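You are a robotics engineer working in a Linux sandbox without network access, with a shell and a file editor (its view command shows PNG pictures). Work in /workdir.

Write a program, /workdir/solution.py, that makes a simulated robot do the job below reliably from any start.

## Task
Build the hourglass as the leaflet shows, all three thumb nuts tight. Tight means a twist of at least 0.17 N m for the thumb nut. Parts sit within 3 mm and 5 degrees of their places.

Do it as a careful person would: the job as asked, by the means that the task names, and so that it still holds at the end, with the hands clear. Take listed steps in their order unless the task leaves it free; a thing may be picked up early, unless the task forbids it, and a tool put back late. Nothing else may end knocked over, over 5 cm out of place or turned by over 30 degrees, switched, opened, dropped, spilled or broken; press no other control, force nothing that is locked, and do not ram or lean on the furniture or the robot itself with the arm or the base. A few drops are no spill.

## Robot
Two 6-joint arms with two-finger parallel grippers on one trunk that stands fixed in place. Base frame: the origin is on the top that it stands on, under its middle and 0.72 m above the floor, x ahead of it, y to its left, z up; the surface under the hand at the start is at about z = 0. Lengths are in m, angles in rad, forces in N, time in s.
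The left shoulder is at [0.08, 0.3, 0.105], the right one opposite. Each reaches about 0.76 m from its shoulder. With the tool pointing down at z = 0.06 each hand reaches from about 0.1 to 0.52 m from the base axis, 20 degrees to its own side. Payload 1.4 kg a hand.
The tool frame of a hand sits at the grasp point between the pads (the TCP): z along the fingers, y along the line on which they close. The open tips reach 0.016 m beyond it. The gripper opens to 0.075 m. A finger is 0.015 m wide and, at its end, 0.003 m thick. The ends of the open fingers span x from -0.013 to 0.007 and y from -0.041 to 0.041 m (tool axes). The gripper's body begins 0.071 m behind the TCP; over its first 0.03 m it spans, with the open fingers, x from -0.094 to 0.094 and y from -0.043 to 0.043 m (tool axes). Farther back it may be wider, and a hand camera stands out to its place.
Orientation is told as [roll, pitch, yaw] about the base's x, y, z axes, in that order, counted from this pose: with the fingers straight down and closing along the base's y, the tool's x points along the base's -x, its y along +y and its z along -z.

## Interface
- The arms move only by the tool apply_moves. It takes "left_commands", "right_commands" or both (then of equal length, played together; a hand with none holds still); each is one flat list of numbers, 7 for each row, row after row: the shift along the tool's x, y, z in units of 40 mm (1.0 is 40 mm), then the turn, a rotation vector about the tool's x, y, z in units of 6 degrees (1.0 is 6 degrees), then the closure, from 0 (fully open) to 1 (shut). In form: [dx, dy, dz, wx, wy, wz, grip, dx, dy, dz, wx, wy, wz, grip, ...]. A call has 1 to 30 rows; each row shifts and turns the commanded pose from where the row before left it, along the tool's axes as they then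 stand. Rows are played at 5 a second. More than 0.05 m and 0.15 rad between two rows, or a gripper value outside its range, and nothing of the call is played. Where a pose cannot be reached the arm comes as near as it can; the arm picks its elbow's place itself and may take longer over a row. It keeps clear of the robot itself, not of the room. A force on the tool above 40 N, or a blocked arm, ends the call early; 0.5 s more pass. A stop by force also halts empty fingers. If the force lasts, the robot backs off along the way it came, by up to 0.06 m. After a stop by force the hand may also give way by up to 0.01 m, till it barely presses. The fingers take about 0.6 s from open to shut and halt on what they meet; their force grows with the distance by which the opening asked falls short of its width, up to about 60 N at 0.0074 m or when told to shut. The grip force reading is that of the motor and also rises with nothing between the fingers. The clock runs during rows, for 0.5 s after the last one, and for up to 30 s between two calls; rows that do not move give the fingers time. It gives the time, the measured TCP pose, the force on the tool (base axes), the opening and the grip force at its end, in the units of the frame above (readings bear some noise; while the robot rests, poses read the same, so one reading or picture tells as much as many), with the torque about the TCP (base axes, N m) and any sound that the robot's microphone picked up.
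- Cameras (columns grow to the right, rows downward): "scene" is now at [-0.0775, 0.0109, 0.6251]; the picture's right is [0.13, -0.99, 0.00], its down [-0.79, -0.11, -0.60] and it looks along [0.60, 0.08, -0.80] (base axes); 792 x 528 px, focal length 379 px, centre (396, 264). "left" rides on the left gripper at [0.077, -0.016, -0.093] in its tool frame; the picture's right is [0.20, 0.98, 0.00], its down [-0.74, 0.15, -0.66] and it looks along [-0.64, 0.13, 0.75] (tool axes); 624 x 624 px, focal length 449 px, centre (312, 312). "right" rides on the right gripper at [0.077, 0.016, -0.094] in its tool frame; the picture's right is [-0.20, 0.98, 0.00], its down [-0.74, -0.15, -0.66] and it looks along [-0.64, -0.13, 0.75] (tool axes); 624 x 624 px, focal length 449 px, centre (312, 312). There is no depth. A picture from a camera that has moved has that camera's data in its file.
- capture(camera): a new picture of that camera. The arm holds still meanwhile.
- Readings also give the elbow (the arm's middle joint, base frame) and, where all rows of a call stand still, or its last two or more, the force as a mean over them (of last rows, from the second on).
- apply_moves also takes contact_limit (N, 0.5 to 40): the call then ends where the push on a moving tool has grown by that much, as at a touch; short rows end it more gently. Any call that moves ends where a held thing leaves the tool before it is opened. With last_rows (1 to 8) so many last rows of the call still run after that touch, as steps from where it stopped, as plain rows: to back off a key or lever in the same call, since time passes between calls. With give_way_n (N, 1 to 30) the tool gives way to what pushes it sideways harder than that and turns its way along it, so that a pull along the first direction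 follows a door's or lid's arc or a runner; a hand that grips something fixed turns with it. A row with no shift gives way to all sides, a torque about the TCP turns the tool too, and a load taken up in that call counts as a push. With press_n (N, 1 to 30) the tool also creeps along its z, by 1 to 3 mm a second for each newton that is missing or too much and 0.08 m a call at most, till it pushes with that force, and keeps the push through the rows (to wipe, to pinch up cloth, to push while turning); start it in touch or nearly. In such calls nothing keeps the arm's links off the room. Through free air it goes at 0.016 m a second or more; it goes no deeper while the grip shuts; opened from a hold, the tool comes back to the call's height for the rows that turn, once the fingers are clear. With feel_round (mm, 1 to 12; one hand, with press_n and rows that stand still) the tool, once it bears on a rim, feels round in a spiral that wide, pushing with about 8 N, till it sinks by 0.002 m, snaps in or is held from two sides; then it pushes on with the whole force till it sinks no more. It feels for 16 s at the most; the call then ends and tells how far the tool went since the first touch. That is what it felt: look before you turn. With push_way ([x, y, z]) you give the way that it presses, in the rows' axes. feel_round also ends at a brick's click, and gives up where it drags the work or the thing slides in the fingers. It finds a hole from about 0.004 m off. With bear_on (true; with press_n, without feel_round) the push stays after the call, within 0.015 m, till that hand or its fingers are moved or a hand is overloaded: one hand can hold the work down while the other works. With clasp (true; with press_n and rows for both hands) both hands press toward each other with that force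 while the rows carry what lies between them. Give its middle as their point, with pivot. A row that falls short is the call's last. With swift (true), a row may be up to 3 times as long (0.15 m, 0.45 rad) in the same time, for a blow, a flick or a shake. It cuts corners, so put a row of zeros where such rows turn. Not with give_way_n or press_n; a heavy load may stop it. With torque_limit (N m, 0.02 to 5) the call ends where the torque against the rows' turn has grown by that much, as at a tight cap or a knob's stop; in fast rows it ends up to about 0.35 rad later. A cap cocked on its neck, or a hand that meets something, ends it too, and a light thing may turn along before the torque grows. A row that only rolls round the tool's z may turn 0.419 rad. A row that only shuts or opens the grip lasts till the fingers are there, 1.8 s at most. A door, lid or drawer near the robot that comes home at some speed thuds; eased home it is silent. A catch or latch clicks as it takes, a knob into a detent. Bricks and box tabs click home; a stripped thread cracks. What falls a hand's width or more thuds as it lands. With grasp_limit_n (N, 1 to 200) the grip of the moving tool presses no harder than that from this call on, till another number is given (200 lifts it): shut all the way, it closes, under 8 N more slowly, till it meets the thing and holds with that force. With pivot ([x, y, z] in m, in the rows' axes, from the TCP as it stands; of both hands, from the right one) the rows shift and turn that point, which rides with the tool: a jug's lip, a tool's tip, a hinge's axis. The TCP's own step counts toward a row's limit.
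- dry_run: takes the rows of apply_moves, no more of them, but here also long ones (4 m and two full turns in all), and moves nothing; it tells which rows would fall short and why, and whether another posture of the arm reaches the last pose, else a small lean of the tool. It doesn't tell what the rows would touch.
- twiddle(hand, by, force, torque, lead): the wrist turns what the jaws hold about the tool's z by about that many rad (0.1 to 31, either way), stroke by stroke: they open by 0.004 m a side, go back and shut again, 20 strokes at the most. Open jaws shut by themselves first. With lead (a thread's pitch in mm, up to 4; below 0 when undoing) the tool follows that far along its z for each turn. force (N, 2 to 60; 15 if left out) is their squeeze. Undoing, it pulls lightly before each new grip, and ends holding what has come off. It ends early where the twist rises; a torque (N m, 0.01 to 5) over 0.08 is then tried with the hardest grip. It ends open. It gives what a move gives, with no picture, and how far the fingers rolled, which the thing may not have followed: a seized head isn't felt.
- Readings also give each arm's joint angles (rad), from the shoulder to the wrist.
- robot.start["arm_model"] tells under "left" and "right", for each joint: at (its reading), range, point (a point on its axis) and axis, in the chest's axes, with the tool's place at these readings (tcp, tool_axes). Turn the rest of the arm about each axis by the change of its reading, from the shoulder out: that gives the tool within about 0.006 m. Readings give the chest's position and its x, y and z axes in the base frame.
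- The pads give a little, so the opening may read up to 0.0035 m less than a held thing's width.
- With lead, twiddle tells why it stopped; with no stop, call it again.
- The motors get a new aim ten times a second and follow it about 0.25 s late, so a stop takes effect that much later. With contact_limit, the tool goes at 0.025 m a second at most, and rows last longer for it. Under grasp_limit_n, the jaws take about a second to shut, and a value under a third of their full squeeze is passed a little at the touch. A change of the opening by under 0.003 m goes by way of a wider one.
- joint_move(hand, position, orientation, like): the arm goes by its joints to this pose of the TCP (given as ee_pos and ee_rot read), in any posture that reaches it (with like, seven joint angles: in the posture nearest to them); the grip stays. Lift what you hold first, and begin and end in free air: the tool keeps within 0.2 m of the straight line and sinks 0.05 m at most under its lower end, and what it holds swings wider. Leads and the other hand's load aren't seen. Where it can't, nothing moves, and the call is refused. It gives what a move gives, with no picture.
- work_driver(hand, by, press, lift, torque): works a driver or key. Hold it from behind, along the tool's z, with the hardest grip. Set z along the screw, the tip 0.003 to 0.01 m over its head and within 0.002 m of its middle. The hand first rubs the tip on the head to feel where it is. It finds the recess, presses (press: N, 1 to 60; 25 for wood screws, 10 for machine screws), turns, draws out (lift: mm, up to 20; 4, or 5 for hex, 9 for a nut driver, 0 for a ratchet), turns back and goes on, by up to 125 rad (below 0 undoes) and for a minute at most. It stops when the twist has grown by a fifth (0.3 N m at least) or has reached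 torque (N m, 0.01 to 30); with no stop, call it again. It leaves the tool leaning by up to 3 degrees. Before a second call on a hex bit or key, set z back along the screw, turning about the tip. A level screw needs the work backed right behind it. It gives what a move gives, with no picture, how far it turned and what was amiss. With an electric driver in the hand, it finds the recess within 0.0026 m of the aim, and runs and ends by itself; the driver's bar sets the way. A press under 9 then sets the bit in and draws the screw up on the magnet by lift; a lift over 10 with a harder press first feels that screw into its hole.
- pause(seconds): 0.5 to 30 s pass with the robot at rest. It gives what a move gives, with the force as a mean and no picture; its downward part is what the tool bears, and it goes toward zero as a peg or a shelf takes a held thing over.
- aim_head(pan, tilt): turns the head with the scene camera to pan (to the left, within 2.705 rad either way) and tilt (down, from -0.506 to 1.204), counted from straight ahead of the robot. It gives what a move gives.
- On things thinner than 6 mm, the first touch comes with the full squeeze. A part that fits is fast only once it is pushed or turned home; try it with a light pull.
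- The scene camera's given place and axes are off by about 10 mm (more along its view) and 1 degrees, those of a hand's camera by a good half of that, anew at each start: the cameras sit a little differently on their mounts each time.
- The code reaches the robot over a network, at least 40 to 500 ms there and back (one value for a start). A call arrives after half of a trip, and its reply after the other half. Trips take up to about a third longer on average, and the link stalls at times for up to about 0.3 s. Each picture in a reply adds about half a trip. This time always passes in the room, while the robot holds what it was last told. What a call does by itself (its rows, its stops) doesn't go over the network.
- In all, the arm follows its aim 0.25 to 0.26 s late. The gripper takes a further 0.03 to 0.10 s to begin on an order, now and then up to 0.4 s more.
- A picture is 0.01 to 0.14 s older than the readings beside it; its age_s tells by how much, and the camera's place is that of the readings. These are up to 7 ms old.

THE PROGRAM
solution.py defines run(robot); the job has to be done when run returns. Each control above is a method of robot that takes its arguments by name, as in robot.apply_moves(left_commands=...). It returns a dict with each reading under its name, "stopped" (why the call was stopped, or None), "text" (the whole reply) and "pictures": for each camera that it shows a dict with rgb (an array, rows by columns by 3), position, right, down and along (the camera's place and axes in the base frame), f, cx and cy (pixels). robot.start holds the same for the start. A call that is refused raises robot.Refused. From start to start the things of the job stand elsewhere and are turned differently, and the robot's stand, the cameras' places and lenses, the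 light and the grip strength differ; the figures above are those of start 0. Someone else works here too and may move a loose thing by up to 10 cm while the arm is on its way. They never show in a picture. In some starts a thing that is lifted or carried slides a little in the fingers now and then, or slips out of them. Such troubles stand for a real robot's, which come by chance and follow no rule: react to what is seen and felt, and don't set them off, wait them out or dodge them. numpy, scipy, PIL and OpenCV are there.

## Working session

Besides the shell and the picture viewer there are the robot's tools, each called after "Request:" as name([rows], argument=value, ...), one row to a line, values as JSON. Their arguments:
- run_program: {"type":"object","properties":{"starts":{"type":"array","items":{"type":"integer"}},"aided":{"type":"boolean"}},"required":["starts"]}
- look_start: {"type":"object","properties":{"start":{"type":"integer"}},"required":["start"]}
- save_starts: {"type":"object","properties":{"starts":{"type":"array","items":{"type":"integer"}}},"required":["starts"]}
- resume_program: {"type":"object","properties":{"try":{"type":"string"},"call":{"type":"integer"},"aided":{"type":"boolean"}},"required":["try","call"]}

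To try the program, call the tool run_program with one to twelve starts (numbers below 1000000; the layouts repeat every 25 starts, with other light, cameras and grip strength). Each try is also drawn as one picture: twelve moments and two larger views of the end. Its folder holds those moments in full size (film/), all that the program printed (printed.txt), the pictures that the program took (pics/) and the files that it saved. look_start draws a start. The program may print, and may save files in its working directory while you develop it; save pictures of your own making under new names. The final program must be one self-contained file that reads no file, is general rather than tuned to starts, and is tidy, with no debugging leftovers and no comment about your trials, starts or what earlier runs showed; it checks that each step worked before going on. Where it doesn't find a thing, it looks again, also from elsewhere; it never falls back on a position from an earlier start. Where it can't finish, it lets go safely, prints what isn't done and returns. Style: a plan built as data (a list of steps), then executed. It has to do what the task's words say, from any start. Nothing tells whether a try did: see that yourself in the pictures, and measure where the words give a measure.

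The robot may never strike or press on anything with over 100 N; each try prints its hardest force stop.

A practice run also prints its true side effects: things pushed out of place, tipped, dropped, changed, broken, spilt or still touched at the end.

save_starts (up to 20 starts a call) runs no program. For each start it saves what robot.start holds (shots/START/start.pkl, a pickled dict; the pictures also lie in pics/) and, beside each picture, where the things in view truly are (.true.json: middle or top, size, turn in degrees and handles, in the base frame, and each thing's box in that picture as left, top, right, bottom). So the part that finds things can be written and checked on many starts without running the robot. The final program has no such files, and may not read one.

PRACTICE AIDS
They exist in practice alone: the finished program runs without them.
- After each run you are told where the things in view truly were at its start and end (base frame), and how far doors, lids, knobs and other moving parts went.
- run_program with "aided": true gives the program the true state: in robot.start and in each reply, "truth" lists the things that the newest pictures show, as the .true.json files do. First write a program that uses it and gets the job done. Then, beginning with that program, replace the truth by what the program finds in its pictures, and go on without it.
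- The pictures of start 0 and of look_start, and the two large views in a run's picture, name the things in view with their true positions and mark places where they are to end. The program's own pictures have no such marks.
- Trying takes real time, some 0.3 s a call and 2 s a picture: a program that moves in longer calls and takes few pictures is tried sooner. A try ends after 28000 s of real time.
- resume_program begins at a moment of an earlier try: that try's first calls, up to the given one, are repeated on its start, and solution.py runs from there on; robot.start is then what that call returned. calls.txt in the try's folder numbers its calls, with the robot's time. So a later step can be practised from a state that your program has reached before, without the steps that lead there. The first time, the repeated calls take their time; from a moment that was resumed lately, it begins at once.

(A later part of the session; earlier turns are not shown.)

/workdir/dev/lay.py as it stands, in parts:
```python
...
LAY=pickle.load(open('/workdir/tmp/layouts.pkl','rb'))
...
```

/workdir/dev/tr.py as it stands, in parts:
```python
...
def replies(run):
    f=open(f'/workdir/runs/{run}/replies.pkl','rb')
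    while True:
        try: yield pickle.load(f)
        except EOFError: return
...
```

```bash
cd /workdir; cat dev/harness.py dev/mock.py dev/tr.py dev/st.py dev/ck.py dev/ed.py dev/zoom.py dev/mont.py; ls runs
```

```text
"""development harness: tracing, checkpoints, truth comparison"""
import os; os.environ.setdefault('OMP_NUM_THREADS','1'); os.environ.setdefault('OPENBLAS_NUM_THREADS','1')
import sys, types, pickle, time, traceback, functools, io, linecache, builtins
sys.path.insert(0,'/workdir/dev')
import numpy as np, cv2
import build, draw
np.set_printoptions(precision=3,suppress=True,linewidth=220)
def load(src=None,path='hg_src.py'):
    src=src or build.source()
    if path: open(path,'w').write(src)
    hg=types.ModuleType('hg'); sys.modules['hg']=hg
    linecache.cache['hg.py']=(len(src),None,src.splitlines(True),'hg.py')
    exec(compile(src,'hg.py','exec'),hg.__dict__); hg.LOG=lambda *a:None; return hg
def shared(hg):
    return {k:v for k,v in vars(hg).items() if isinstance(v,hg.Shape)}
def dump(hg,obj,path,robot):
    ids={id(v):k for k,v in shared(hg).items()}
    class P(pickle.Pickler):
        def persistent_id(s,o):
            if o is robot: return 'robot'
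            if isinstance(o,hg.Picture): return 'none'
            return ids.get(id(o))
    P(open(path,'wb')).dump(obj)
def undump(hg,path,robot=None):
    class U(pickle.Unpickler):
        def persistent_load(s,k): return robot if k=='robot' else None if k=='none' else getattr(hg,k)
    return U(open(path,'rb')).load()
def short(a):
    if isinstance(a,np.ndarray):
        if a.shape==(4,4): return 'P'+str((a[:3,3]*1000).round(1))
        return str(a) if a.size<8 else 'arr%s'%(a.shape,)
    if hasattr(a,'cost'): return '<%.1f %s>'%(a.cost,'' if getattr(a,'grip',None) is None else '%s %s tilt %.0f'%(a.arm.side,(a.part.middle*1000).round(),np.degrees(np.arctan2(a.grip.tool[0,2],-a.grip.tool[2,2]))))
    if hasattr(a,'shape') and hasattr(a.shape,'name'): return a.shape.name.split()[-1]
    if hasattr(a,'name'): return a.name.split()[-1]
    if hasattr(a,'side'): return a.side
    if hasattr(a,'arm'): return a.arm.side
    if isinstance(a,(float,np.floating)): return '%.4g'%a
    if isinstance(a,(list,tuple)): return '['+','.join(short(x) for x in a[:6])+']'
    if isinstance(a,(int,str,bool,np.bool_,type(None))): return str(a)
    return type(a).__name__
class Spy:
    def __init__(s,robot,out):
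        s.r=robot; s.start=robot.start; s.Refused=robot.Refused; s.n=0; s.t=robot.start['time_s']; s.out=out; s.depth=0
        s.truth=robot.start.get('truth'); s.pics=0; s.replies=open('replies.pkl','wb'); s.shot=None
    def log(s,*a): print('%4d %6.1f %s'%(s.n,s.t,' '*s.depth)+' '.join(x if isinstance(x,str) else short(x) for x in a),file=s.out,flush=True)
    def __getattr__(s,name):
        f=getattr(s.r,name)
        def call(**kw):
            try: r=f(**kw)
            except s.Refused as e:
                s.log('REFUSED',name,str(e)[:300]); raise
            s.n+=1
            s.t=r.get('time_s',s.t); s.truth=r.get('truth',s.truth); s.last=r
            pickle.dump((s.n,name,kw,{k:v for k,v in r.items() if k!='pictures'}),s.replies); s.replies.flush()
            if r.get('stopped'): s.log('STOPPED',name,r['stopped'])
            for l in r.get('text','').split('\n'):
                if 'heard' in l or 'short' in l and 'row' in l: s.log('TEXT',l[:200])
            return r
        return call
TRACE={'Builder':None,'Scout':None,'Mover':['travel','settle','withdraw','shut','open_to','restart','glide'],'World':['forget']}
QUIET={'holder','fetch','ready','landing','cost_of_gap','check_hold','sight','fit','place_of','height_over','nearest','sits','occupant','has_slipped','spare_parts','make_way','likeliest_spot','suppose_seated','note_hold','comb','park'}
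def instrument(hg,spy,pics=True):
    from lay import true_pose
    hg.LOG=spy.log
    hg.print=lambda *a:(spy.log('PRINT',*a), builtins.print(a[0][:160]) if not a[0].startswith('  ') else None)
    def wrap(owner,name):
        f=getattr(owner,name); meth=isinstance(owner,type)
        @functools.wraps(f)
        def g(*a,**k):
            args=' '.join(short(x) for x in a[meth:]); leaf=meth and owner.__name__ in ('Mover','World') or not meth
            if not leaf: spy.log(name,args)
            spy.depth+=1; c=time.process_time(); n=spy.n; r='EXC'
            try:
                r=f(*a,**k); return r
            finally:
                spy.depth-=1
                if leaf: spy.log(name,args,'->',short(r),'calls %d cpu %.1f'%(spy.n-n,time.process_time()-c),*(['gap %.1f'%(a[0].arm.gap*1000)] if name=='shut' else []))
        setattr(owner,name,g)
    for cn,names in TRACE.items():
        c=getattr(hg,cn)
        for n in names or [n for n,v in vars(c).items() if isinstance(v,types.FunctionType) and n[0]!='_' and n not in QUIET]:
            if hasattr(c,n): wrap(c,n)
    for n in ('choose_pick','choose_stroke'):
        if hasattr(hg,n): wrap(hg,n)
    def err(w,t):
        T=[x for x in spy.truth or [] if x['name'].replace('faux ','')==t.shape.name]
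        if not T: return ''
        m=t.middle; x=min(T,key=lambda x:np.linalg.norm(np.array(x['centre'])-m))
        if t.shape in hg.SCENERY: e=(t.pose[:3,3]-true_pose(hg,x,t.shape)[:3,3])*1000
        else: e=(m-x['centre'])*1000
        return '(%.0f,%.0f,%.0f%s)'%(*e,' t%.0f/%.0f'%(np.degrees(hg.lean(t.pose)),x['tilt']) if x['tilt']>1.5 or hg.lean(t.pose)>.03 else '')
    take_in=hg.World.take_in; discover=hg.World.discover; observe=hg.World.observe; res={}
    def obs(w,t,*a):
        res[t]=r=observe(w,t,*a); return r
    hg.World.observe=obs
    def ti(w,eye,shot,things=None):
        res.clear(); c=time.process_time()
        if pics: dump(hg,(w,eye,{k:v for k,v in shot.items() if k!='rgb'},things),'st/%04d.pkl'%spy.n,spy); cv2.imwrite('st/%04d.png'%spy.n,shot['rgb'][:,:,::-1])
        take_in(w,eye,shot,things)
        spy.log('look',eye,'cpu %.1f'%(time.process_time()-c),*['%s%s%s'%('' if r else '!',short(t)[:4],err(w,t)) for t,r in res.items() if r is not None and t.found],
                *['held?'+err(w,a.held) for a in w.arms.values() if a.held and res.get(a.held,1) is None])
        if pics: cv2.imwrite('ov/%04d.jpg'%spy.n,draw.overlay(hg,w),[1,88])
    hg.World.take_in=ti
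    def di(w,shape,*a,**k):
        was=set(w.found()); c=time.process_time(); discover(w,shape,*a,**k); new=[t for t in w.found() if t not in was]
        if new or time.process_time()-c>1: spy.log('discover',shape,*a,'cpu %.1f'%(time.process_time()-c),*['%s%s'%((t.middle*1000).round(),err(w,t)) for t in new])
    hg.World.discover=di
    attempt=hg.attempt
    def at(builder,step):
        spy.builder=builder; k=next(i for i,s in enumerate(hg.FULL) if s is step)
        def act(b,seat):
            dump(hg,(builder,k,spy.n),'ck/%04d_%d.pkl'%(spy.n,k),spy); spy.log('=== step',k,step.title); spy.step=k
            return getattr(builder,step.skill.__name__)(seat)
        return attempt(builder,hg.Step(step.title,act,step.seat))
    hg.attempt=at; hg.FULL=list(hg.PLAN)
def run(robot,hg=None,pics=True,steps=None,after=None):
    hg=hg or load()
    for d in ('st','ov','ck'): os.makedirs(d,exist_ok=True)
    spy=Spy(robot,open('trace.txt','w')); instrument(hg,spy,pics); spy.step=-1
    if steps is not None: hg.PLAN=[hg.FULL[i] for i in steps]
    try:
        if robot.start['time_s']>1:
            b,k,spy.n=undump(hg,open('/workdir/dev/resume.txt').read().strip(),spy)
            hg.PLAN=[s for s in hg.PLAN if any(s is f for f in hg.FULL[k:])]
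            hg.Builder.__new__=lambda c,*a:b; hg.Builder.__init__=lambda *a:None
        hg.run(spy)
        if after: after(hg,spy)
    except Exception:
        spy.log(traceback.format_exc()); print(traceback.format_exc()[-700:])
    n=sum('PRINT   ' in l for l in open('trace.txt'))
    print('step',spy.step,'calls',spy.n,'t %.0f'%spy.t,'cpu %.0f'%time.process_time(),'retries',n)
"""kinematic mock of the robot with ideal vision: logic checks only.  python3 dev/mock.py layout"""
import sys, os; sys.path.insert(0,'/workdir/dev')
import harness, numpy as np
from lay import LAY, true_pose
k=int(sys.argv[1]); d='/workdir/tmp/mock/%d'%k; os.system('rm -rf '+d); os.makedirs(d); os.chdir(d)
hg=harness.load(); from hg import *
import pickle
rng=np.random.default_rng(k+int(os.environ.get('SEED',0)))
class T:
    def __init__(s,shape,pose): s.shape,s.pose=shape,pose; s.on=None
class A: pass
class Mock:
    class Refused(Exception): pass
    def __init__(s):
        st=pickle.load(open('/workdir/shots/%d/start.pkl'%k,'rb')); s.t=0
        s.things=[T(sh,true_pose(hg,x,sh)) for x in LAY[k%25] for sh in set(INVENTORY) if sh.name==x['name'].replace('faux ','')]
        s.foot=next(t for t in s.things if t.shape is FOOT); s.arms={}; s.w=World(type('R',(),{'start':st}))
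        for side,a in s.w.arms.items():
            m=s.arms[side]=A(); m.a=a; m.motors=a.motors.copy(); m.cmd=a.tool_at(a.motors); m.bias=rng.normal(size=6)*OFFSET_DOUBT*.8; m.gap=.075; m.held=None
            m.cam=nudge(a.mount,rng.normal(size=6)*doubt(4,4,.3,.3)); m.fr=FRICTION*rng.uniform(.7,1.3,6)
        s.cam0=st['pictures']['scene']; s.pan0,s.tilt0=s.pan,s.tilt=st['head pan, tilt']; s.camerr=rng.normal(size=6)*doubt(5,10,.5,.5); s.worst={}
        s.start=s.reply('scene')
    def tool(s,m): return m.a.tool_at(m.motors+m.bias)
    def reply(s,eye=None):
        r={'stopped':None,'time_s':s.t,'text':'','pictures':{}}
        for side,m in s.arms.items():
            P=m.a.tool_at(m.motors); R=(P@inverse(POINT_DOWN))[:3,:3]
            r.update({side+'_ee_pos':P[:3,3].tolist(),side+'_ee_rot':[np.arctan2(R[2,1],R[2,2]),-np.arcsin(R[2,0]),np.arctan2(R[1,0],R[0,0])],side+'_finger_gap':m.gap,
                      side+'_ft_torque':[0,0,0],side+'_wrist_force':[0,0,0],side+'_joint angles':[0]*7})
        r['truth']=[{'name':t.shape.name,'centre':(t.pose@shift(z=t.shape.height/2))[:3,3],'yaw':0,'tilt':np.degrees(lean(t.pose))} for t in s.things if t.shape not in SCENERY]
        if eye:
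            if eye=='scene':
                c=s.cam0; P=camera_pose(c['position'],[c['right'],c['down'],c['along']]); H=lambda p,t:shift(-.04,0,.6)@turn(Z,p)@turn(Y,t)
                P=H(s.pan,s.tilt)@inverse(H(s.pan0,s.tilt0))@P; s.eye=P@nudge(np.eye(4),s.camerr); f,W,Hh=379,792,528
            else: m=s.arms[eye]; P=m.a.tool_at(m.motors)@m.a.mount; s.eye=s.tool(m)@m.cam; f,W,Hh=449,624,624; s.hand=m
            r['pictures'][eye]=dict(position=P[:3,3],right=P[:3,0],down=P[:3,1],along=P[:3,2],f=f,cx=W/2,cy=Hh/2,size=(W,Hh))
        return r
    def capture(s,camera): s.t+=.4; return s.reply(camera)
    def aim_head(s,pan,tilt): s.pan,s.tilt=pan,tilt; s.t+=1; return s.reply()
    def joint_move(s,**kw): return s.reply()
    def dry_run(s,**kw): return {'stopped':None}
    def pause(s,seconds): s.t+=seconds; return s.reply()
    def drop(s,t):
        L=inverse(s.foot.pose)@t.pose; xy=L[:2,3]; rod=RODS[norm(RODS-xy).argmin()]; z=0; upright=lean(t.pose)<.6
        if t.shape in (COLLAR,COLUMN,NUT) and norm(rod-xy)<.005: xy=rod; z={COLLAR:.018,COLUMN:.043,NUT:min(.179,t.pose[2,3]) if t.on else .179}[t.shape]; t.on=True
        elif norm(xy)<.005: xy=0*xy; z={CORK:.155 if L[2,3]>.1 else .013,BULB:.013,TOP:.161}[t.shape]
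        elif norm(xy)<.067: z=.018
        if z==0 and not upright:
            c=(t.pose@shift(z=t.shape.height/2))[:3,3]; spy_log('MOCK lay',(c[2]-t.shape.radius)*1000,np.degrees(lean(t.pose)))
            t.pose=shift(c[0],c[1],t.shape.radius)@turn(Z,heading(t.pose[:3,2]))@turn(Y,np.pi/2)@shift(z=-t.shape.height/2)
        if upright:
            if abs(t.pose[2,3]-z)>.006: spy_log('MOCK fall %s %.0f mm'%(t.shape.name,(t.pose[2,3]-z)*1000))
            t.pose=s.foot.pose@shift(*xy,z)@turn(Z,heading(L[:3,0]))
    def apply_moves(s,**kw):
        s.t+=.9
        for side,m in s.arms.items():
            for row in np.reshape(kw.get(side+'_commands',[]),(-1,7)):
                if norm(row[:3])*.04>.05 or norm(row[3:6])*6*DEG>.15: raise s.Refused('row too long')
                s.t+=.2; m.cmd=m.cmd@nudge(np.eye(4),np.r_[row[:3]*.04,row[3:6]*6*DEG]); aim,spare=m.a.solve(m.cmd)
                if m.held and not m.held.on: aim=aim+m.a.torques_of(aim,[(TOOL,m.held.shape.mass*1.05,(m.inhand@shift(z=min(m.held.shape.height/2,.05)))[:3,3])])/STIFFNESS
                if spare<-.02: spy_log('MOCK unreachable',aim)
                m.motors=np.clip(m.motors,aim-m.fr*rng.uniform(.93,1.07,6),aim+m.fr*rng.uniform(.93,1.07,6)); tool=s.tool(m); gap=.075*(1-row[6])
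                if m.held:
                    t=m.held
                    if t.shape is NUT and t.on:
                        spin=heading(tool[:3,1]); t.pose[2,3]=max(.173,t.pose[2,3]+wrap(spin-m.spin)/(2*np.pi)*MM); m.spin=spin
                        if t.pose[2,3]<=.173 and 'torque_limit' in kw:
                            m.cmd=m.a.tool_at(m.motors); return dict(s.reply(),stopped='torque')
                    else: t.pose=tool@m.inhand
                    if gap>m.gap+.001: s.drop(t); m.held=None
                if not m.held:
                    if gap<m.gap-.001:
                        for t in s.things:
                            if t.shape in GRIPS:
                                w=GRIPS[t.shape][0].width; L=inverse(tool)@t.pose; pad=(inverse(L)@shift(*PAD))[:3,3]
                                if t.shape is BULB and pad[2]<.138: w=.056
                                off=norm(pad[:2])-(.0415 if t.shape is TOP else 0)
                                if gap<w<m.gap and abs(off)<.012 and -.002<pad[2]<t.shape.height+.008:
                                    if t.shape is not TOP and not (t.shape is NUT and t.on): t.pose=shift(*-tool[:3,1]*(L@shift(z=pad[2]))[1,3])@t.pose
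                                    m.held=t; m.inhand=inverse(tool)@t.pose; m.gap=w-.001; m.spin=heading(tool[:3,1])
                    if not m.held: m.gap=gap
                if m.gap<.002:
                    for t in s.things:
                        if t.shape is CORK and abs(t.pose[2,3]-.018)<1e-4:
                            P=carry(tool,SHUT_FINGERS); v=(t.pose[:3,3]-P[P[:,2]<.03])[:,:2]
                            if len(v) and norm(v).min()<.02:
                                u=v[norm(v).argmin()]; t.pose[:2,3]+=unit(u)*(.02-norm(u))
                                if norm((t.pose-s.foot.pose)[:2,3])<.003: t.pose[:3,3]=*s.foot.pose[:2,3],.013
                fr=link_frames(m.a.base,m.motors+m.bias)
                for t in s.things:
                    if t is m.held: continue
                    B=balls_of(t.shape,t.pose)
                    for name,link,local,solid in m.a.body(m.gap):
                        g=gap_to_balls(solid,(fr[link]@local)[None],B)[0]
                        if g<-.001 and not (name=='tip' and t.shape is not FOOT): spy_log('MOCK touch',name,t.shape.name,'%.1f'%(g*1000))
        return s.reply()
def spy_log(*a): hg.LOG(*a)
M=Mock()
def pic(s,shot): s.size=np.array(shot['size']); s.focal=shot['f']; s.centre=np.array([shot['cx'],shot['cy']])-.5
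hg.Picture.__init__=pic; hg.World.learn_table_tone=lambda s:None
def aligned(t,pose):
    P=inverse(M.eye)@t.pose; per={FOOT:120*DEG,TOP:120*DEG,BOARD:np.pi,LEAFLET:2*np.pi}.get(t.shape); a=heading((inverse(P)@pose)[:3,0])
    return P@turn(Z,a if per is None else per*round(a/per))
def fit(s,pose,cov):
    if len(s.outline(pose)[0])<8: return Sighting(pose)
    C=[inverse(M.hand.cam)] if s.shape is OPEN_FINGERS else [aligned(t,pose) for t in M.things if t.shape is s.shape]
    miss=Sighting(pose,s.outline(pose)[3],.1,0)
    if not C: return miss
    P=min(C,key=lambda P:norm((P-pose)[:3,3])); e=twist_to(P,pose)
    if e@np.linalg.solve(cov+np.diag(doubt(1,1,1,1)**2),e)>30: return miss
    pts,ac,b,shown=s.outline(P)
    if len(pts)<8: return Sighting(pose)
    R=s.sensitivity(P,pts,ac); w=np.minimum(1,s.shape.spacing*s.picture.focal/pts[:,2]/4)/.36; w*=min(1,130/w.sum()); I=R.T@(w[:,None]*R)
    return Sighting(P,shown,.85,.5,len(pts),I,.5*R.T@(np.sqrt(w)*rng.normal(size=len(w))))
hg.Matcher.fit=fit
def cand(s,shape,rests,table,tiles,size):
    out=[]
    for t in M.things:
        if t.shape is shape and len(tiles) and norm(tiles-t.pose[:2,3]).min()<size and not any(m.held is t for m in M.arms.values()):
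            r=min(rests,key=lambda r:norm(r.pose[:3,2]-t.pose[:3,2]))
            if norm(r.pose[:3,2]-t.pose[:3,2])<.4 and t.pose[2,3]<.04: out.append((inverse(M.eye)@t.pose,r))
    return out
hg.World.candidates=cand
hg.TRIES=3
harness.run(M,hg,pics=False,steps=eval(sys.argv[2]) if len(sys.argv)>2 else None)
"""truth of things by name over calls: python3 dev/tr.py run name from to"""
import sys,pickle
def replies(run):
    f=open(f'/workdir/runs/{run}/replies.pkl','rb')
    while True:
        try: yield pickle.load(f)
        except EOFError: return
if __name__=='__main__':
    last=None
    for n,name,kw,r in replies(sys.argv[1]):
        if int(sys.argv[3])<=n<=int(sys.argv[4]):
            s=[(t['name'][-4:],t['centre'],t['yaw'],t['tilt']) for t in r.get('truth',[]) if any(k in t['name'] for k in sys.argv[2].split(','))]
            if s!=last: print(n,name,*s)
            last=s
import sys, glob; sys.path.insert(0,'/workdir/dev')
import harness, numpy as np, cv2
from tr import replies
hg=harness.load(path=None)
def state(run,n,take=False):
    """world before look n, with its picture taken in but nothing observed"""
    w,eye,shot,things=harness.undump(hg,f'/workdir/runs/{run}/st/{n:04d}.pkl'); shot['rgb']=cv2.imread(f'/workdir/runs/{run}/st/{n:04d}.png')[:,:,::-1].copy()
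    if take: w.take_in(eye,shot,things)
    else:
        o=w.observe; w.observe=lambda *a:None; w.take_in(eye,shot,things); del w.observe
    return w
def truth(run,n):
    T=[]
    for k,name,kw,r in replies(run):
        if k>n: break
        T=r.get('truth',T)
    return T
import sys, glob; sys.path.insert(0,'/workdir/dev')
import harness, numpy as np
hg=harness.load(path=None)
def ck(pattern):
    b,k,n=harness.undump(hg,sorted(glob.glob(pattern))[0]); return b
def why(room,joints):
    """clearance by part for one posture"""
    from hg import link_frames,carry,gap_to_balls,TOOL,OWN_BALLS,inverse,PADDING
    f=link_frames(room.arm.base,joints.reshape(-1,6)); out=[]
    for name,link,local,solid in room.parts:
        P=f[:,link]@local; c=carry(P,solid.corners); g={'ball':gap_to_balls(solid,P,room.balls[name])[0],'wall':(c@room.wall[:3]+room.wall[3]).min()}
        if link>1: g['table']=c[...,2].min()
        if link==TOOL:
            for own,b in OWN_BALLS: g['own%d'%own]=gap_to_balls(solid,inverse(f[:,own])@P,b)[0]
        k=min(g,key=g.get)
        if g[k]<.012: out.append('%s/%s %.1f'%(name,k,g[k]*1000))
    return out
import glob
def sub(p,a,b):
    p=glob.glob('/workdir/src/'+p+'*')[0]; s=open(p).read(); assert s.count(a)==1,(p,s.count(a),a); open(p,'w').write(s.replace(a,b))
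def cut(p,a,z,b):
    """replace from the start of a up to (not including) z"""
    p=glob.glob('/workdir/src/'+p+'*')[0]; s=open(p).read(); assert s.count(a)==1,(p,s.count(a),a); i=s.index(a); j=s.index(z,i+1) if z else len(s); open(p,'w').write(s[:i]+b+s[j:])
"""python3 dev/zoom.py run:n:shapeName ... -> tmp/a.png (raw and overlay crops about the held or named thing)"""
import sys; sys.path.insert(0,'/workdir/dev')
from st import *; from hg import *
from mont import mont
def crop(run,n,name,S=420):
    w=state(run,n,True); raw=cv2.imread(f'/workdir/runs/{run}/st/{n:04d}.png')
    ts=[t for t in w.found() if name in t.shape.name]; t=min(ts,key=lambda t:norm(t.middle-w.arms['left' if w.eye=='scene' else w.eye].pose[:3,3]))
    P=w.picture.project(w.matcher(t.shape,t).outline(t.pose_in(w.camera))[0]); c=(P.min(0)+P.max(0))/2; h=max(np.ptp(P,axis=0))*.6+6; s=S/2/h
    M=np.array([[s,0,S/2-s*c[0]],[0,s,S/2-s*c[1]]]); im=cv2.warpAffine(raw,M,(S,S),flags=cv2.INTER_CUBIC); im=(255*(im/255.)**.7).astype(np.uint8); ov=im.copy()
    for q in P@M[:,:2].T+M[:,2]: cv2.circle(ov,tuple(int(x*8) for x in q),10,(0,255,0) if w.sees(t) else (0,0,255),-1,cv2.LINE_AA,3)
    return im,ov
if __name__=='__main__':
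    L=[crop(a.split(':')[0],int(a.split(':')[1]),a.split(':')[2]) for a in sys.argv[1:]]
    mont([l[0] for l in L]+[l[1] for l in L],'/workdir/tmp/a.png',len(L))
import sys, cv2, numpy as np, os
def mont(files,out,cols=3,scale=1.0,gamma=1.0):
    ims=[]
    for f in files:
        im=cv2.imread(f) if isinstance(f,str) else f.copy()
        if gamma!=1: im=(255*(im/255.)**gamma).astype(np.uint8)
        im=cv2.resize(im,None,fx=scale,fy=scale,interpolation=cv2.INTER_AREA if scale<1 else cv2.INTER_CUBIC)
        if isinstance(f,str): cv2.putText(im,f.split('/')[-3][-8:]+' '+os.path.basename(f)[:-4],(4,14),0,0.45,(0,255,255),1)
        ims.append(im)
    h=max(i.shape[0] for i in ims); w=max(i.shape[1] for i in ims)
    rows=-(-len(ims)//cols); M=np.zeros((rows*h,min(cols,len(ims))*w,3),np.uint8)
    for k,im in enumerate(ims): M[k//cols*h:k//cols*h+im.shape[0],k%cols*w:k%cols*w+im.shape[1]]=im
    cv2.imwrite(out,M)
if __name__=='__main__':
    mont(sys.argv[4:],'/workdir/tmp/a.png',int(sys.argv[1]),float(sys.argv[2]),float(sys.argv[3]))
003_start0
004_start1
004_start4
004_start7
004_start8
005_start1
005_start9
006_start1
008_start1
008_start26
008_start9
009_start9
010_start1
010_start3
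010_start9
011_start0
011_start1
011_start26
011_start9
012_start1
012_start10
012_start11
012_start13
012_start19
012_start23
012_start4
012_start5
```

```bash
cd /workdir; ls runs/012_start4; awk '$1>=95 && $1<=175' runs/012_start4/trace.txt | cut -c1-260; python3 dev/tr.py 012_start4 plant 0 400 | head -20
```

```text
calls.txt
ck
film
film.png
hg_src.py
ov
pics
printed.txt
replies.pkl
solution.py
st
trace.txt
  95  258.6   look left cpu 0.5 foot(-21,11,-0) ring(-22,11,0)
  95  258.6  push ring [0.353 0.435 0.013]
  96  261.9   glide P[350.1 487.6  35.3] 0.007 -> None calls 1 cpu 0.0
  97  263.3   settle P[350.1 487.6  34.3] [0.35  0.488 0.034] arr(6, 6) -> True calls 1 cpu 0.0
  99  268.4   glide P[350.  464.8  34.3] 0.0035 -> None calls 2 cpu 0.0
 101  270.5   glide P[350.1 467.8  32.5] 0.007 -> None calls 2 cpu 0.0
 101  270.5  locate ring
 102  270.5   look left cpu 0.7 foot(-22,11,-0) ring(-21,11,0)
 102  270.5 === step 3 stand the bulb in the ring
 102  270.5 pick_up bulb
 102  270.5  choose_pick World [bulb] bulb -> <inf > calls 0 cpu 0.0
 102  270.5  choose_pick World [bulb] bulb -> <inf > calls 0 cpu 2.4
 102  270.5  view left [0.623 0.621 0.04 ] 0.25 bulb []
 104  278.6    withdraw 0 -> None calls 2 cpu 0.0
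 108  288.1   travel [ 0.684  0.531  1.402  0.469  0.294 -1.787] None -> None calls 6 cpu 0.4
 109  288.1   look left cpu 0.9 !bulb(112,530,-15 t62/54)
 109  288.1  forget bulb -> None calls 0 cpu 0.0
 109  288.1  discover bulb cpu 3.0
 109  288.1  discover bulb True None cpu 10.0
 109  288.1  view left [0.623 0.621 0.04 ] 0.25 bulb [[0.542 0.516 0.249]]
 113  317.1   travel [0.56  0.784 0.779 1.041 0.156 1.651] None -> None calls 4 cpu 0.4
 114  317.1   look left cpu 0.1
 114  317.1  discover bulb cpu 2.1
 114  317.1  discover bulb True None cpu 9.8
 114  317.1 PRINT   no glass bulb can be taken as it lies; trying again
 114  317.1 recover bulb
 115  331.6  withdraw  -> None calls 1 cpu 0.0
 115  331.6 === step 3 stand the bulb in the ring
 115  331.6 pick_up bulb
 115  331.6  search bulb
 115  331.6   view left [0.55 0.   0.01] 0.33
 117  338.3    travel [-0.441  0.599  0.837  1.342  0.127  1.717] None -> None calls 2 cpu 0.3
 118  338.3    look left cpu 0.3 top(-0,-0,1) leaf(1,14,-0) nut(-7,11,-0)
 118  338.3   discover bulb cpu 2.3
 118  338.3   discover bulb True None cpu 7.1 [500.  93.  25.](-11,2,-30 t91/54)
 118  338.3  choose_pick World [bulb] bulb -> <inf > calls 0 cpu 0.0
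 118  338.3  choose_pick World [bulb] bulb -> <23.3 left [500.  93.  25.] tilt 90> calls 0 cpu 3.0
 118  338.3  take left bulb Grip <7.6 >
 119  353.6    open_to 0.075 -> None calls 1 cpu 0.0
 121  358.0   travel [-0.546  0.709  1.001  1.27  -0.311  0.535] 0.075 -> None calls 3 cpu 0.3
 122  358.0   look left cpu 0.8 leaf(1,14,-0) !bulb(-11,2,-30 t91/54)
 122  358.0   forget bulb -> None calls 0 cpu 0.0
 122  358.0   discover bulb cpu 2.2
 122  358.0   discover bulb True [0.5   0.093 0.025] cpu 6.3
 124  370.3   withdraw  -> None calls 2 cpu 0.1
 124  370.3   search bulb [0.5   0.093 0.025]
 124  370.3    view left [0.45 0.1  0.01] 0.33
 126  374.0     travel [-0.54   0.277  1.208  1.455 -0.057  0.426] None -> None calls 2 cpu 0.1
 127  374.0     look left cpu 0.4 leaf(0,14,-0) boar(-9,13,-0) colu(-11,11,2) colu(-14,13,1) nut(-7,11,-0)
 127  374.0    discover bulb cpu 1.8
 127  374.0    discover bulb True None cpu 10.1 [504. 108.  53.](-7,17,-2 t54/54)
 127  374.0 PRINT   the glass bulb was not where it had been seen; trying again
 127  374.0 recover bulb
 129  389.2  withdraw  -> None calls 2 cpu 0.0
 129  389.2 === step 3 stand the bulb in the ring
 129  389.2 pick_up bulb
 129  389.2  choose_pick World [bulb] bulb -> <inf > calls 0 cpu 0.0
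 129  389.2  choose_pick World [bulb] bulb -> <15.3 left [504. 108.  53.] tilt 90> calls 0 cpu 3.4
 129  389.2  take left bulb Grip <2.8 >
 131  396.4   travel [-0.387  0.595  1.009  0.935  0.217  0.303] 0.075 -> None calls 2 cpu 0.2
 132  396.4   look left cpu 0.2 leaf(0,14,-0) bulb(-8,17,-2 t54/54)
 134  400.3   glide P[529.   84.4 105.3] 0.022 -> None calls 2 cpu 0.0
 135  401.7   settle P[529.   84.4 103.8] [0.529 0.084 0.104] arr(6, 6) -> True calls 1 cpu 0.0
 136  401.7   look left cpu 0.4 bulb(-8,17,-2 t54/54)
 138  406.2   glide P[529.3  84.7  87.1] 0.007 -> None calls 2 cpu 0.0
 138  406.2   settle P[529.3  84.7  85.6] [0.529 0.085 0.086] arr(6, 6) -> True calls 0 cpu 0.0
 139  406.2   look left cpu 0.3 bulb(-8,17,-2 t54/54)
 139  406.2   settle P[529.2  84.9  85.7] [0.529 0.085 0.086] arr(6, 6) -> True calls 0 cpu 0.0
 140  409.5   shut 25 -> None calls 1 cpu 0.0 gap 55.2
 142  413.0   glide P[529.1  84.7 125. ] 0.011 -> None calls 2 cpu 0.0
 143  413.0   look left cpu 0.3 bulb(-7,17,-3 t56/54)
 143  413.0 set_down left Places arr(169,)
 147  430.3  travel [-0.643 -0.219  2.614 -0.845  1.031 -0.02 ] -> None calls 4 cpu 0.5
 148  430.3  look left cpu 0.3 bulb(-5,8,2)
 150  435.5  glide P[240.6 -13.6 135.4] 0.011 -> None calls 2 cpu 0.0
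 153  439.7  settle P[240.6 -13.6 133.4] [ 0.24 -0.02  0.  ] arr(6, 6) -> True calls 3 cpu 0.0
 154  439.7  look left cpu 0.3 bulb(-2,8,3 t1/2)
 155  442.6  glide P[240.9 -13.7 125.5] 0.011 -> None calls 1 cpu 0.0
 162  452.4  settle P[240.9 -13.7 123.5] [ 0.24 -0.02  0.  ] arr(6, 6) -> False calls 7 cpu 0.1
 163  453.8  open_to 0.075 -> None calls 1 cpu 0.0
 165  458.6  withdraw  -> None calls 2 cpu 0.1
 166  458.6  look left cpu 0.5
 166  458.6  forget bulb -> None calls 0 cpu 0.0
 167  461.5  withdraw  -> None calls 1 cpu 0.0
 167  461.5  search bulb [ 0.239 -0.018  0.076]
 167  461.5   view left [0.25 0.   0.01] 0.33
 169  469.1    travel [-0.764 -0.458  2.046  1.063  0.278 -1.27 ] None -> None calls 2 cpu 0.3
 170  469.1    look left cpu 0.5 leaf(1,14,-0) boar(-10,13,-0) coll(-8,1,-0) nut(-10,3,1) colu(-11,10,1) coll(-9,5,-1) nut(-13,7,0) colu(-13,12,1) coll(-8,7,-1) nut(-7,11,-0)
 170  469.1   discover bulb cpu 1.6 [242. -24.  78.](-2,6,2)
 170  469.1 PRINT Stopped: the glass bulb was not where it had been seen. Not done: stand the bulb in the ring.
 170  469.1 let_go 
 172  479.4  travel [ 1.43 -0.15  1.3   1.45  0.    0.  ] -> None calls 2 cpu 0.2
1 dry_run
61 apply_moves ('lant', [0.669, 0.492, 0.105], -135.0, 0)
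71 apply_moves
77 apply_moves ('lant', [0.669, 0.492, 0.105], -135.0, 0)
106 apply_moves ('lant', [0.669, 0.492, 0.105], -135.0, 0) ('iner', [0.693, 0.629, 0.033], -135.0, 0)
113 apply_moves ('iner', [0.693, 0.629, 0.033], -135.0, 0) ('lant', [0.669, 0.492, 0.105], -135.0, 0)
117 apply_moves
```

```bash
cd /workdir; cat dev/lay.py | head -40; python3 - <<'E'
import sys; sys.path.insert(0,'dev')
from lay import LAY
for k in range(25):
    L=LAY[k]
    print(k,[(x['name'][:6],[round(c,2) for c in x['centre'][:2]]) for x in L if any(s in x['name'] for s in ('plant','foot','leaflet','bulb'))], len(L), set(x['name'] for x in L)-{'marble foot','marble top','faux marble foot','faux marble top','cork ring','glass bulb','walnut column','brass collar','thumb nut','leaflet','parts board','plant'})
E
```

```text
import sys; sys.path.insert(0,'/workdir/dev')
import pickle, numpy as np
LAY=pickle.load(open('/workdir/tmp/layouts.pkl','rb'))
def true_pose(hg,x,shape):
    c=np.array(x['centre'],float); yaw=np.radians(x['yaw']); tilt=np.radians(x['tilt'])
    if shape is hg.LEAFLET:
        P=hg.shift(c[0],c[1],0)@hg.turn(2,yaw)
        if P[:2,1]@c[:2]>0: P=P@hg.turn(2,np.pi)
        return P@hg.shift(y=.0965)
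    if shape in (hg.BOARD,hg.PLANT): return hg.shift(c[0],c[1],0)@hg.turn(2,yaw)
    if shape is hg.FOOT: yaw-=np.radians(30)
    return hg.shift(*c)@hg.turn(2,yaw)@hg.turn(1,tilt)@hg.shift(z=-shape.height/2)
def fill(hg,w,k):
    for x in LAY[k%25]:
        t=next((t for t in w.things if t.shape.name==x['name'].replace('faux ','') and not t.found),None)
        if t is not None: t.put(w.base,true_pose(hg,x,t.shape),hg.doubt(1,1,.1,.1)); t.seen_near=True
0 [('marble', [0.36, 0.19]), ('glass ', [0.59, 0.21]), ('leafle', [0.55, -0.04]), ('faux p', [0.7, 0.53])] 16 {'faux plant'}
1 [('marble', [0.41, 0.14]), ('glass ', [0.54, 0.43]), ('leafle', [0.54, -0.04])] 15 set()
2 [('marble', [0.47, 0.15]), ('glass ', [0.74, 0.26]), ('leafle', [0.6, -0.04])] 16 set()
3 [('marble', [0.4, 0.14]), ('glass ', [0.47, 0.39]), ('leafle', [0.57, -0.07]), ('faux p', [0.7, 0.46])] 16 {'faux plant'}
4 [('marble', [0.38, 0.42]), ('glass ', [0.51, 0.09]), ('leafle', [0.53, -0.06])] 16 set()
5 [('marble', [0.42, 0.18]), ('glass ', [0.57, 0.12]), ('leafle', [0.6, -0.06])] 16 set()
6 [('marble', [0.35, 0.19]), ('glass ', [0.6, 0.41]), ('leafle', [0.55, -0.04]), ('faux p', [0.67, 0.49])] 16 {'faux plant'}
7 [('marble', [0.3, -0.06]), ('glass ', [0.38, 0.39]), ('faux p', [0.28, 0.42])] 16 {'faux plant'}
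8 [('marble', [0.46, 0.17]), ('glass ', [0.82, 0.2]), ('leafle', [0.63, -0.02]), ('faux p', [0.78, 0.53])] 17 {'faux plant'}
9 [('marble', [0.42, 0.23]), ('glass ', [0.63, 0.26]), ('leafle', [0.64, -0.03])] 15 set()
10 [('marble', [0.39, 0.1]), ('glass ', [0.61, 0.17]), ('leafle', [0.63, -0.03])] 16 set()
11 [('marble', [0.45, 0.13]), ('glass ', [0.55, 0.39]), ('leafle', [0.64, -0.03])] 16 set()
12 [('marble', [0.5, 0.16]), ('glass ', [0.63, 0.16]), ('leafle', [0.62, -0.04])] 16 set()
13 [('marble', [0.35, 0.15]), ('glass ', [0.62, 0.27]), ('leafle', [0.56, -0.04])] 15 set()
14 [('marble', [0.31, 0.31]), ('glass ', [0.48, 0.51]), ('leafle', [0.63, -0.02])] 16 set()
15 [('marble', [0.47, 0.15]), ('glass ', [0.57, 0.35]), ('leafle', [0.59, -0.04])] 16 set()
16 [('marble', [0.41, 0.13]), ('glass ', [0.59, 0.41]), ('leafle', [0.56, -0.1])] 16 set()
17 [('marble', [0.39, 0.22]), ('glass ', [0.69, 0.17]), ('leafle', [0.6, -0.05])] 15 set()
18 [('marble', [0.44, 0.12]), ('glass ', [0.41, 0.27]), ('leafle', [0.59, -0.07])] 16 set()
19 [('marble', [0.41, 0.15]), ('glass ', [0.51, 0.47]), ('leafle', [0.55, -0.03])] 15 set()
20 [('marble', [0.36, 0.21]), ('glass ', [0.7, 0.28]), ('leafle', [0.56, -0.02])] 16 set()
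21 [('marble', [0.41, 0.23]), ('glass ', [0.59, 0.21]), ('leafle', [0.59, 0.0])] 16 set()
22 [('marble', [0.17, -0.48]), ('glass ', [0.35, -0.2]), ('faux p', [0.33, 0.17]), ('leafle', [0.61, 0.5])] 16 {'faux plant'}
23 [('marble', [0.47, 0.17]), ('glass ', [0.63, 0.16]), ('leafle', [0.6, -0.06])] 16 set()
24 [('marble', [0.37, 0.01]), ('glass ', [0.38, 0.3]), ('leafle', [0.57, -0.07])] 16 set()
```

```bash
cd /workdir; cat runs/012_start4/printed.txt; python3 - <<'E'
import sys; sys.path.insert(0,'dev')
from tr import replies
last={}
for n,name,kw,r in replies('012_start4'):
    for t in r.get('truth',[]):
        if t['name'] not in ('marble foot','marble top','cork ring','glass bulb','walnut column','brass collar','thumb nut'):
            k=t['name']; s=(t['centre'],t.get('size'),t['yaw'],t['tilt'])
            if last.get(k)!=s: print(n,k,s)
            last[k]=s
E
python3 dev/mont.py 3 0.7 0.8 runs/012_start4/ov/0109.jpg runs/012_start4/ov/0114.jpg runs/012_start4/ov/0166.jpg runs/012_start4/ov/0127.jpg runs/012_start4/ov/0118.jpg runs/012_start4/ov/0154.jpg
```

```text
Stopped: the glass bulb was not where it had been seen. Not done: stand the bulb in the ring.
step 3 calls 172 t 479 cpu 161 retries 2
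1 parts board ([0.425, 0.195, 0.012], [0.18, 0.14, 0.024], -137.0, 0)
1 leaflet ([0.528, -0.062, 0.133], [0.42, 0.193, 0.265], -136.0, 0)
61 faux plant ([0.669, 0.492, 0.105], [0.102, 0.14, 0.21], -135.0, 0)
106 planter liner ([0.693, 0.629, 0.033], [0.104, 0.102, 0.066], -135.0, 0)
```

View /workdir/tmp/a.png

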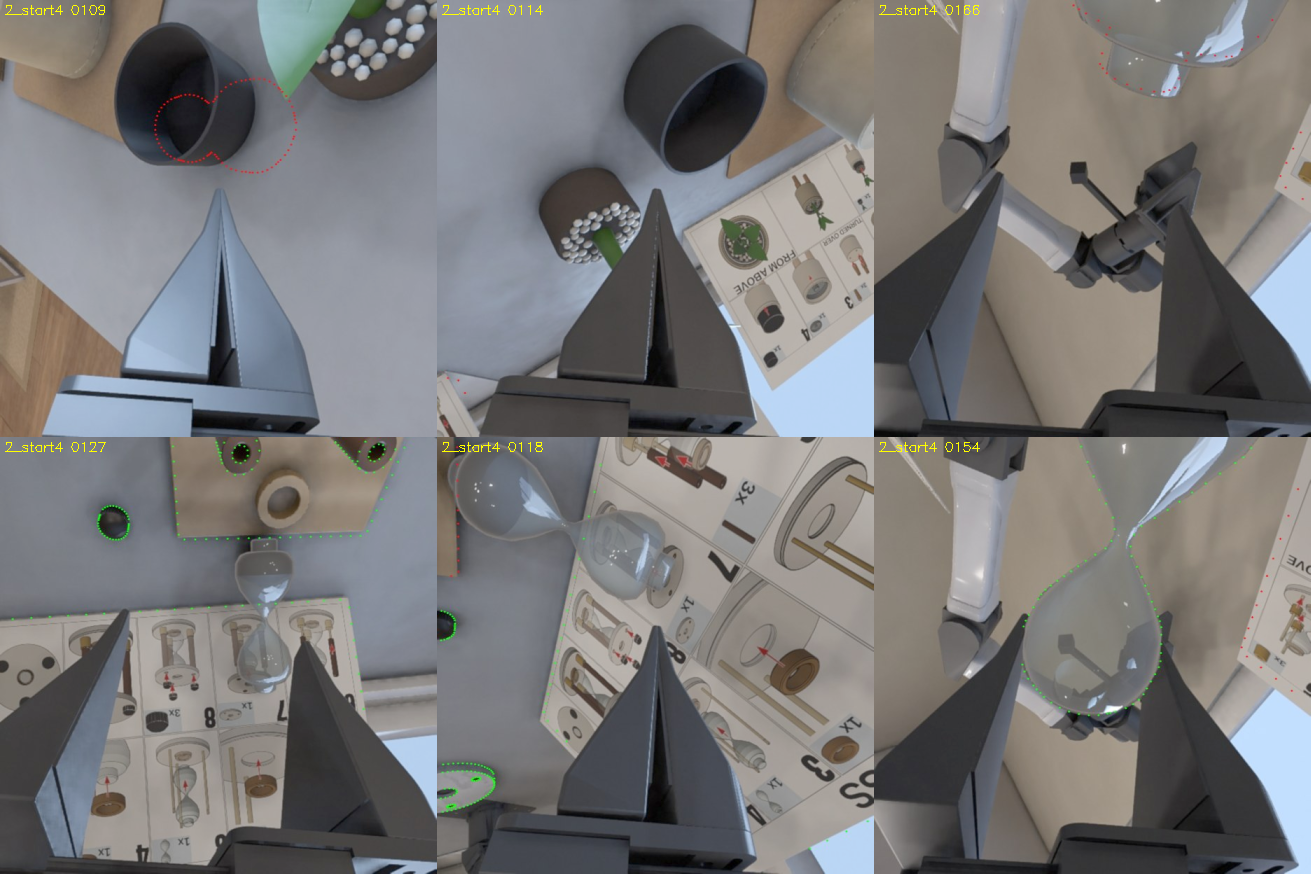

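```bash
cd /workdir; for s in 4 1 5 13; do grep "look scene" runs/012_start$s/trace.txt | head -7 | cut -c1-150; echo; done; f=""; for s in 4 1 5; do for n in $(grep "look scene" runs/012_start$s/trace.txt | awk '{printf "%04d ", $1}' | cut -d' ' -f 2,5,6); do f="$f runs/012_start$s/ov/$n.jpg"; done; done; python3 dev/mont.py 3 0.7 0.9 $f
```

```text
   0    0.0   look scene cpu 0.1
   6   16.0    look scene cpu 0.2 top(-3,-1,0) leaf(3,-5,-0)
   8   24.2    look scene cpu 0.3 top(-0,1,0) leaf(5,-0,-0) boar(0,-0,-0) colu(1,0,-1) colu(1,0,-1)
  14   36.4    look scene cpu 0.4 top(0,1,0) leaf(5,-0,-0) boar colu(3,1,-2) colu(1,0,-1) colu(1,1,-1)
  16   58.7    look scene cpu 0.5 top(-0,1,0) leaf(5,0,-0) boar colu(2,1,-1) coll(0,1,-0) nut(0,1,0) colu(0,0,-0) coll(-0,0,-1) nut(1,1,-0) colu(0,0,-
  18   86.2    look scene cpu 0.8 foot(-0,0,0) top(-0,1,0) leaf(5,-0,-0) boar bulb(132,509,-12 t61/54) colu(1,1,-1) coll(0,1,-0) nut(0,1,0) colu(0,0,-

   0    0.0   look scene cpu 0.1
   6   16.6    look scene cpu 0.2 foot(1,7,0) top(2,5,-0) leaf(9,6,-0)
   8   23.3    look scene cpu 0.5 foot(2,1,0) top(1,0,0) leaf(8,-0,-0) boar colu(2,1,-0)
  14   32.2    look scene cpu 0.4 foot(2,1,0) top(1,0,0) leaf(8,0,-0) boar bulb(7,5,-4) colu(2,1,0) colu(4,2,-1) colu(4,2,-1)
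  16   36.7    look scene cpu 0.7 foot(2,2,0) top(1,1,0) leaf(8,0,-0) boar bulb(6,5,-3) colu(1,1,1) coll(2,1,-1) nut(2,2,0) colu(3,2,-1) coll(1,1,-1) 
  18   41.0    look scene cpu 0.9 foot(2,2,0) top(1,1,0) leaf(8,0,-0) boar bulb(6,6,-4) colu(2,1,0) coll(2,1,-0) nut(2,2,0) colu(3,2,-1) coll(1,2,-1) 
 157  319.2    look scene cpu 0.5 foot(1,3,-0) top(1,1,0) leaf(4,3,0) boar bulb(1,3,0) colu(1,3,0) coll(0,3,-1) nut(1,1,0) colu(1,4,0) coll(-0,2,-1) n

   0    0.0   look scene cpu 0.1
   6   13.8    look scene cpu 0.3 foot(1,2,-0) top(1,1,0) leaf(6,-0,-0)
   8   19.9    look scene cpu 0.6 foot(2,2,-0) top(2,1,0) leaf(6,0,0) boar(3,3,-0) bulb(9,3,-3)
  14   32.4    look scene cpu 0.7 foot(1,3,0) top(1,2,0) leaf(743,458,0) boar bulb(9,5,-3) colu(-1,4,-6)
  16   37.4    look scene cpu 0.6 foot(0,3,-0) top(1,2,0) leaf(743,458,-0) boar bulb(8,5,-4) colu(1,5,-1) coll(0,3,-0) nut(1,2,0) colu(-2,3,-6) coll(-
  18   39.9    look scene cpu 0.6 foot(1,3,-0) top(1,2,0) leaf boar bulb(8,4,-4) colu(1,4,0) coll(1,3,-1) nut(1,1,0) colu(0,3,-8) coll(0,3,-0) nut(1,2
 252  383.3   look scene cpu 0.9 foot(0,-1,-1) top(-0,-1,-0) leaf(4,-3,0) boar(2,-2,-0) bulb(1,-1,-0) coll(1,-0,-0) nut(-0,-2,0) colu(6,2,-4) coll(0,-

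   0    0.0   look scene cpu 0.1
   6   13.5    look scene cpu 0.3 foot(2,-3,0) top(0,-2,0) leaf(6,-6,-0)
   8   19.5    look scene cpu 0.5 foot(2,-2,-0) top(0,-2,0) leaf(6,-6,-0) boar bulb(15,0,-7) colu(4,-3,-0)
  14   27.0    look scene cpu 0.4 foot(2,-3,-0) top(0,-2,0) leaf(6,-6,-0) boar bulb(12,-1,-5) colu(6,-3,-1) colu(1,-4,2) colu(4,-3,-1)
  16   31.3    look scene cpu 0.6 foot(2,-3,-0) top(0,-2,0) leaf(6,-6,-0) boar bulb(12,-1,-5) colu(5,-3,-1) coll(1,-0,-0) nut(2,-1,0) colu(1,-4,2) col
  18   34.3    look scene cpu 0.7 foot(2,-3,-0) top(0,-2,0) leaf(6,-6,-0) boar bulb(12,-2,-4) colu(5,-4,-0) coll(2,-0,-0) nut(3,-2,0) colu(2,-4,2) col
 131  210.8   look scene cpu 0.6 foot(-0,6,-0) top(1,4,0) leaf(3,4,0) bulb(2,6,2 t3/4) coll(-2,4,-0) nut(-2,4,0) coll(-3,7,-1) coll(-3,8,-0) ring(-3,7
```

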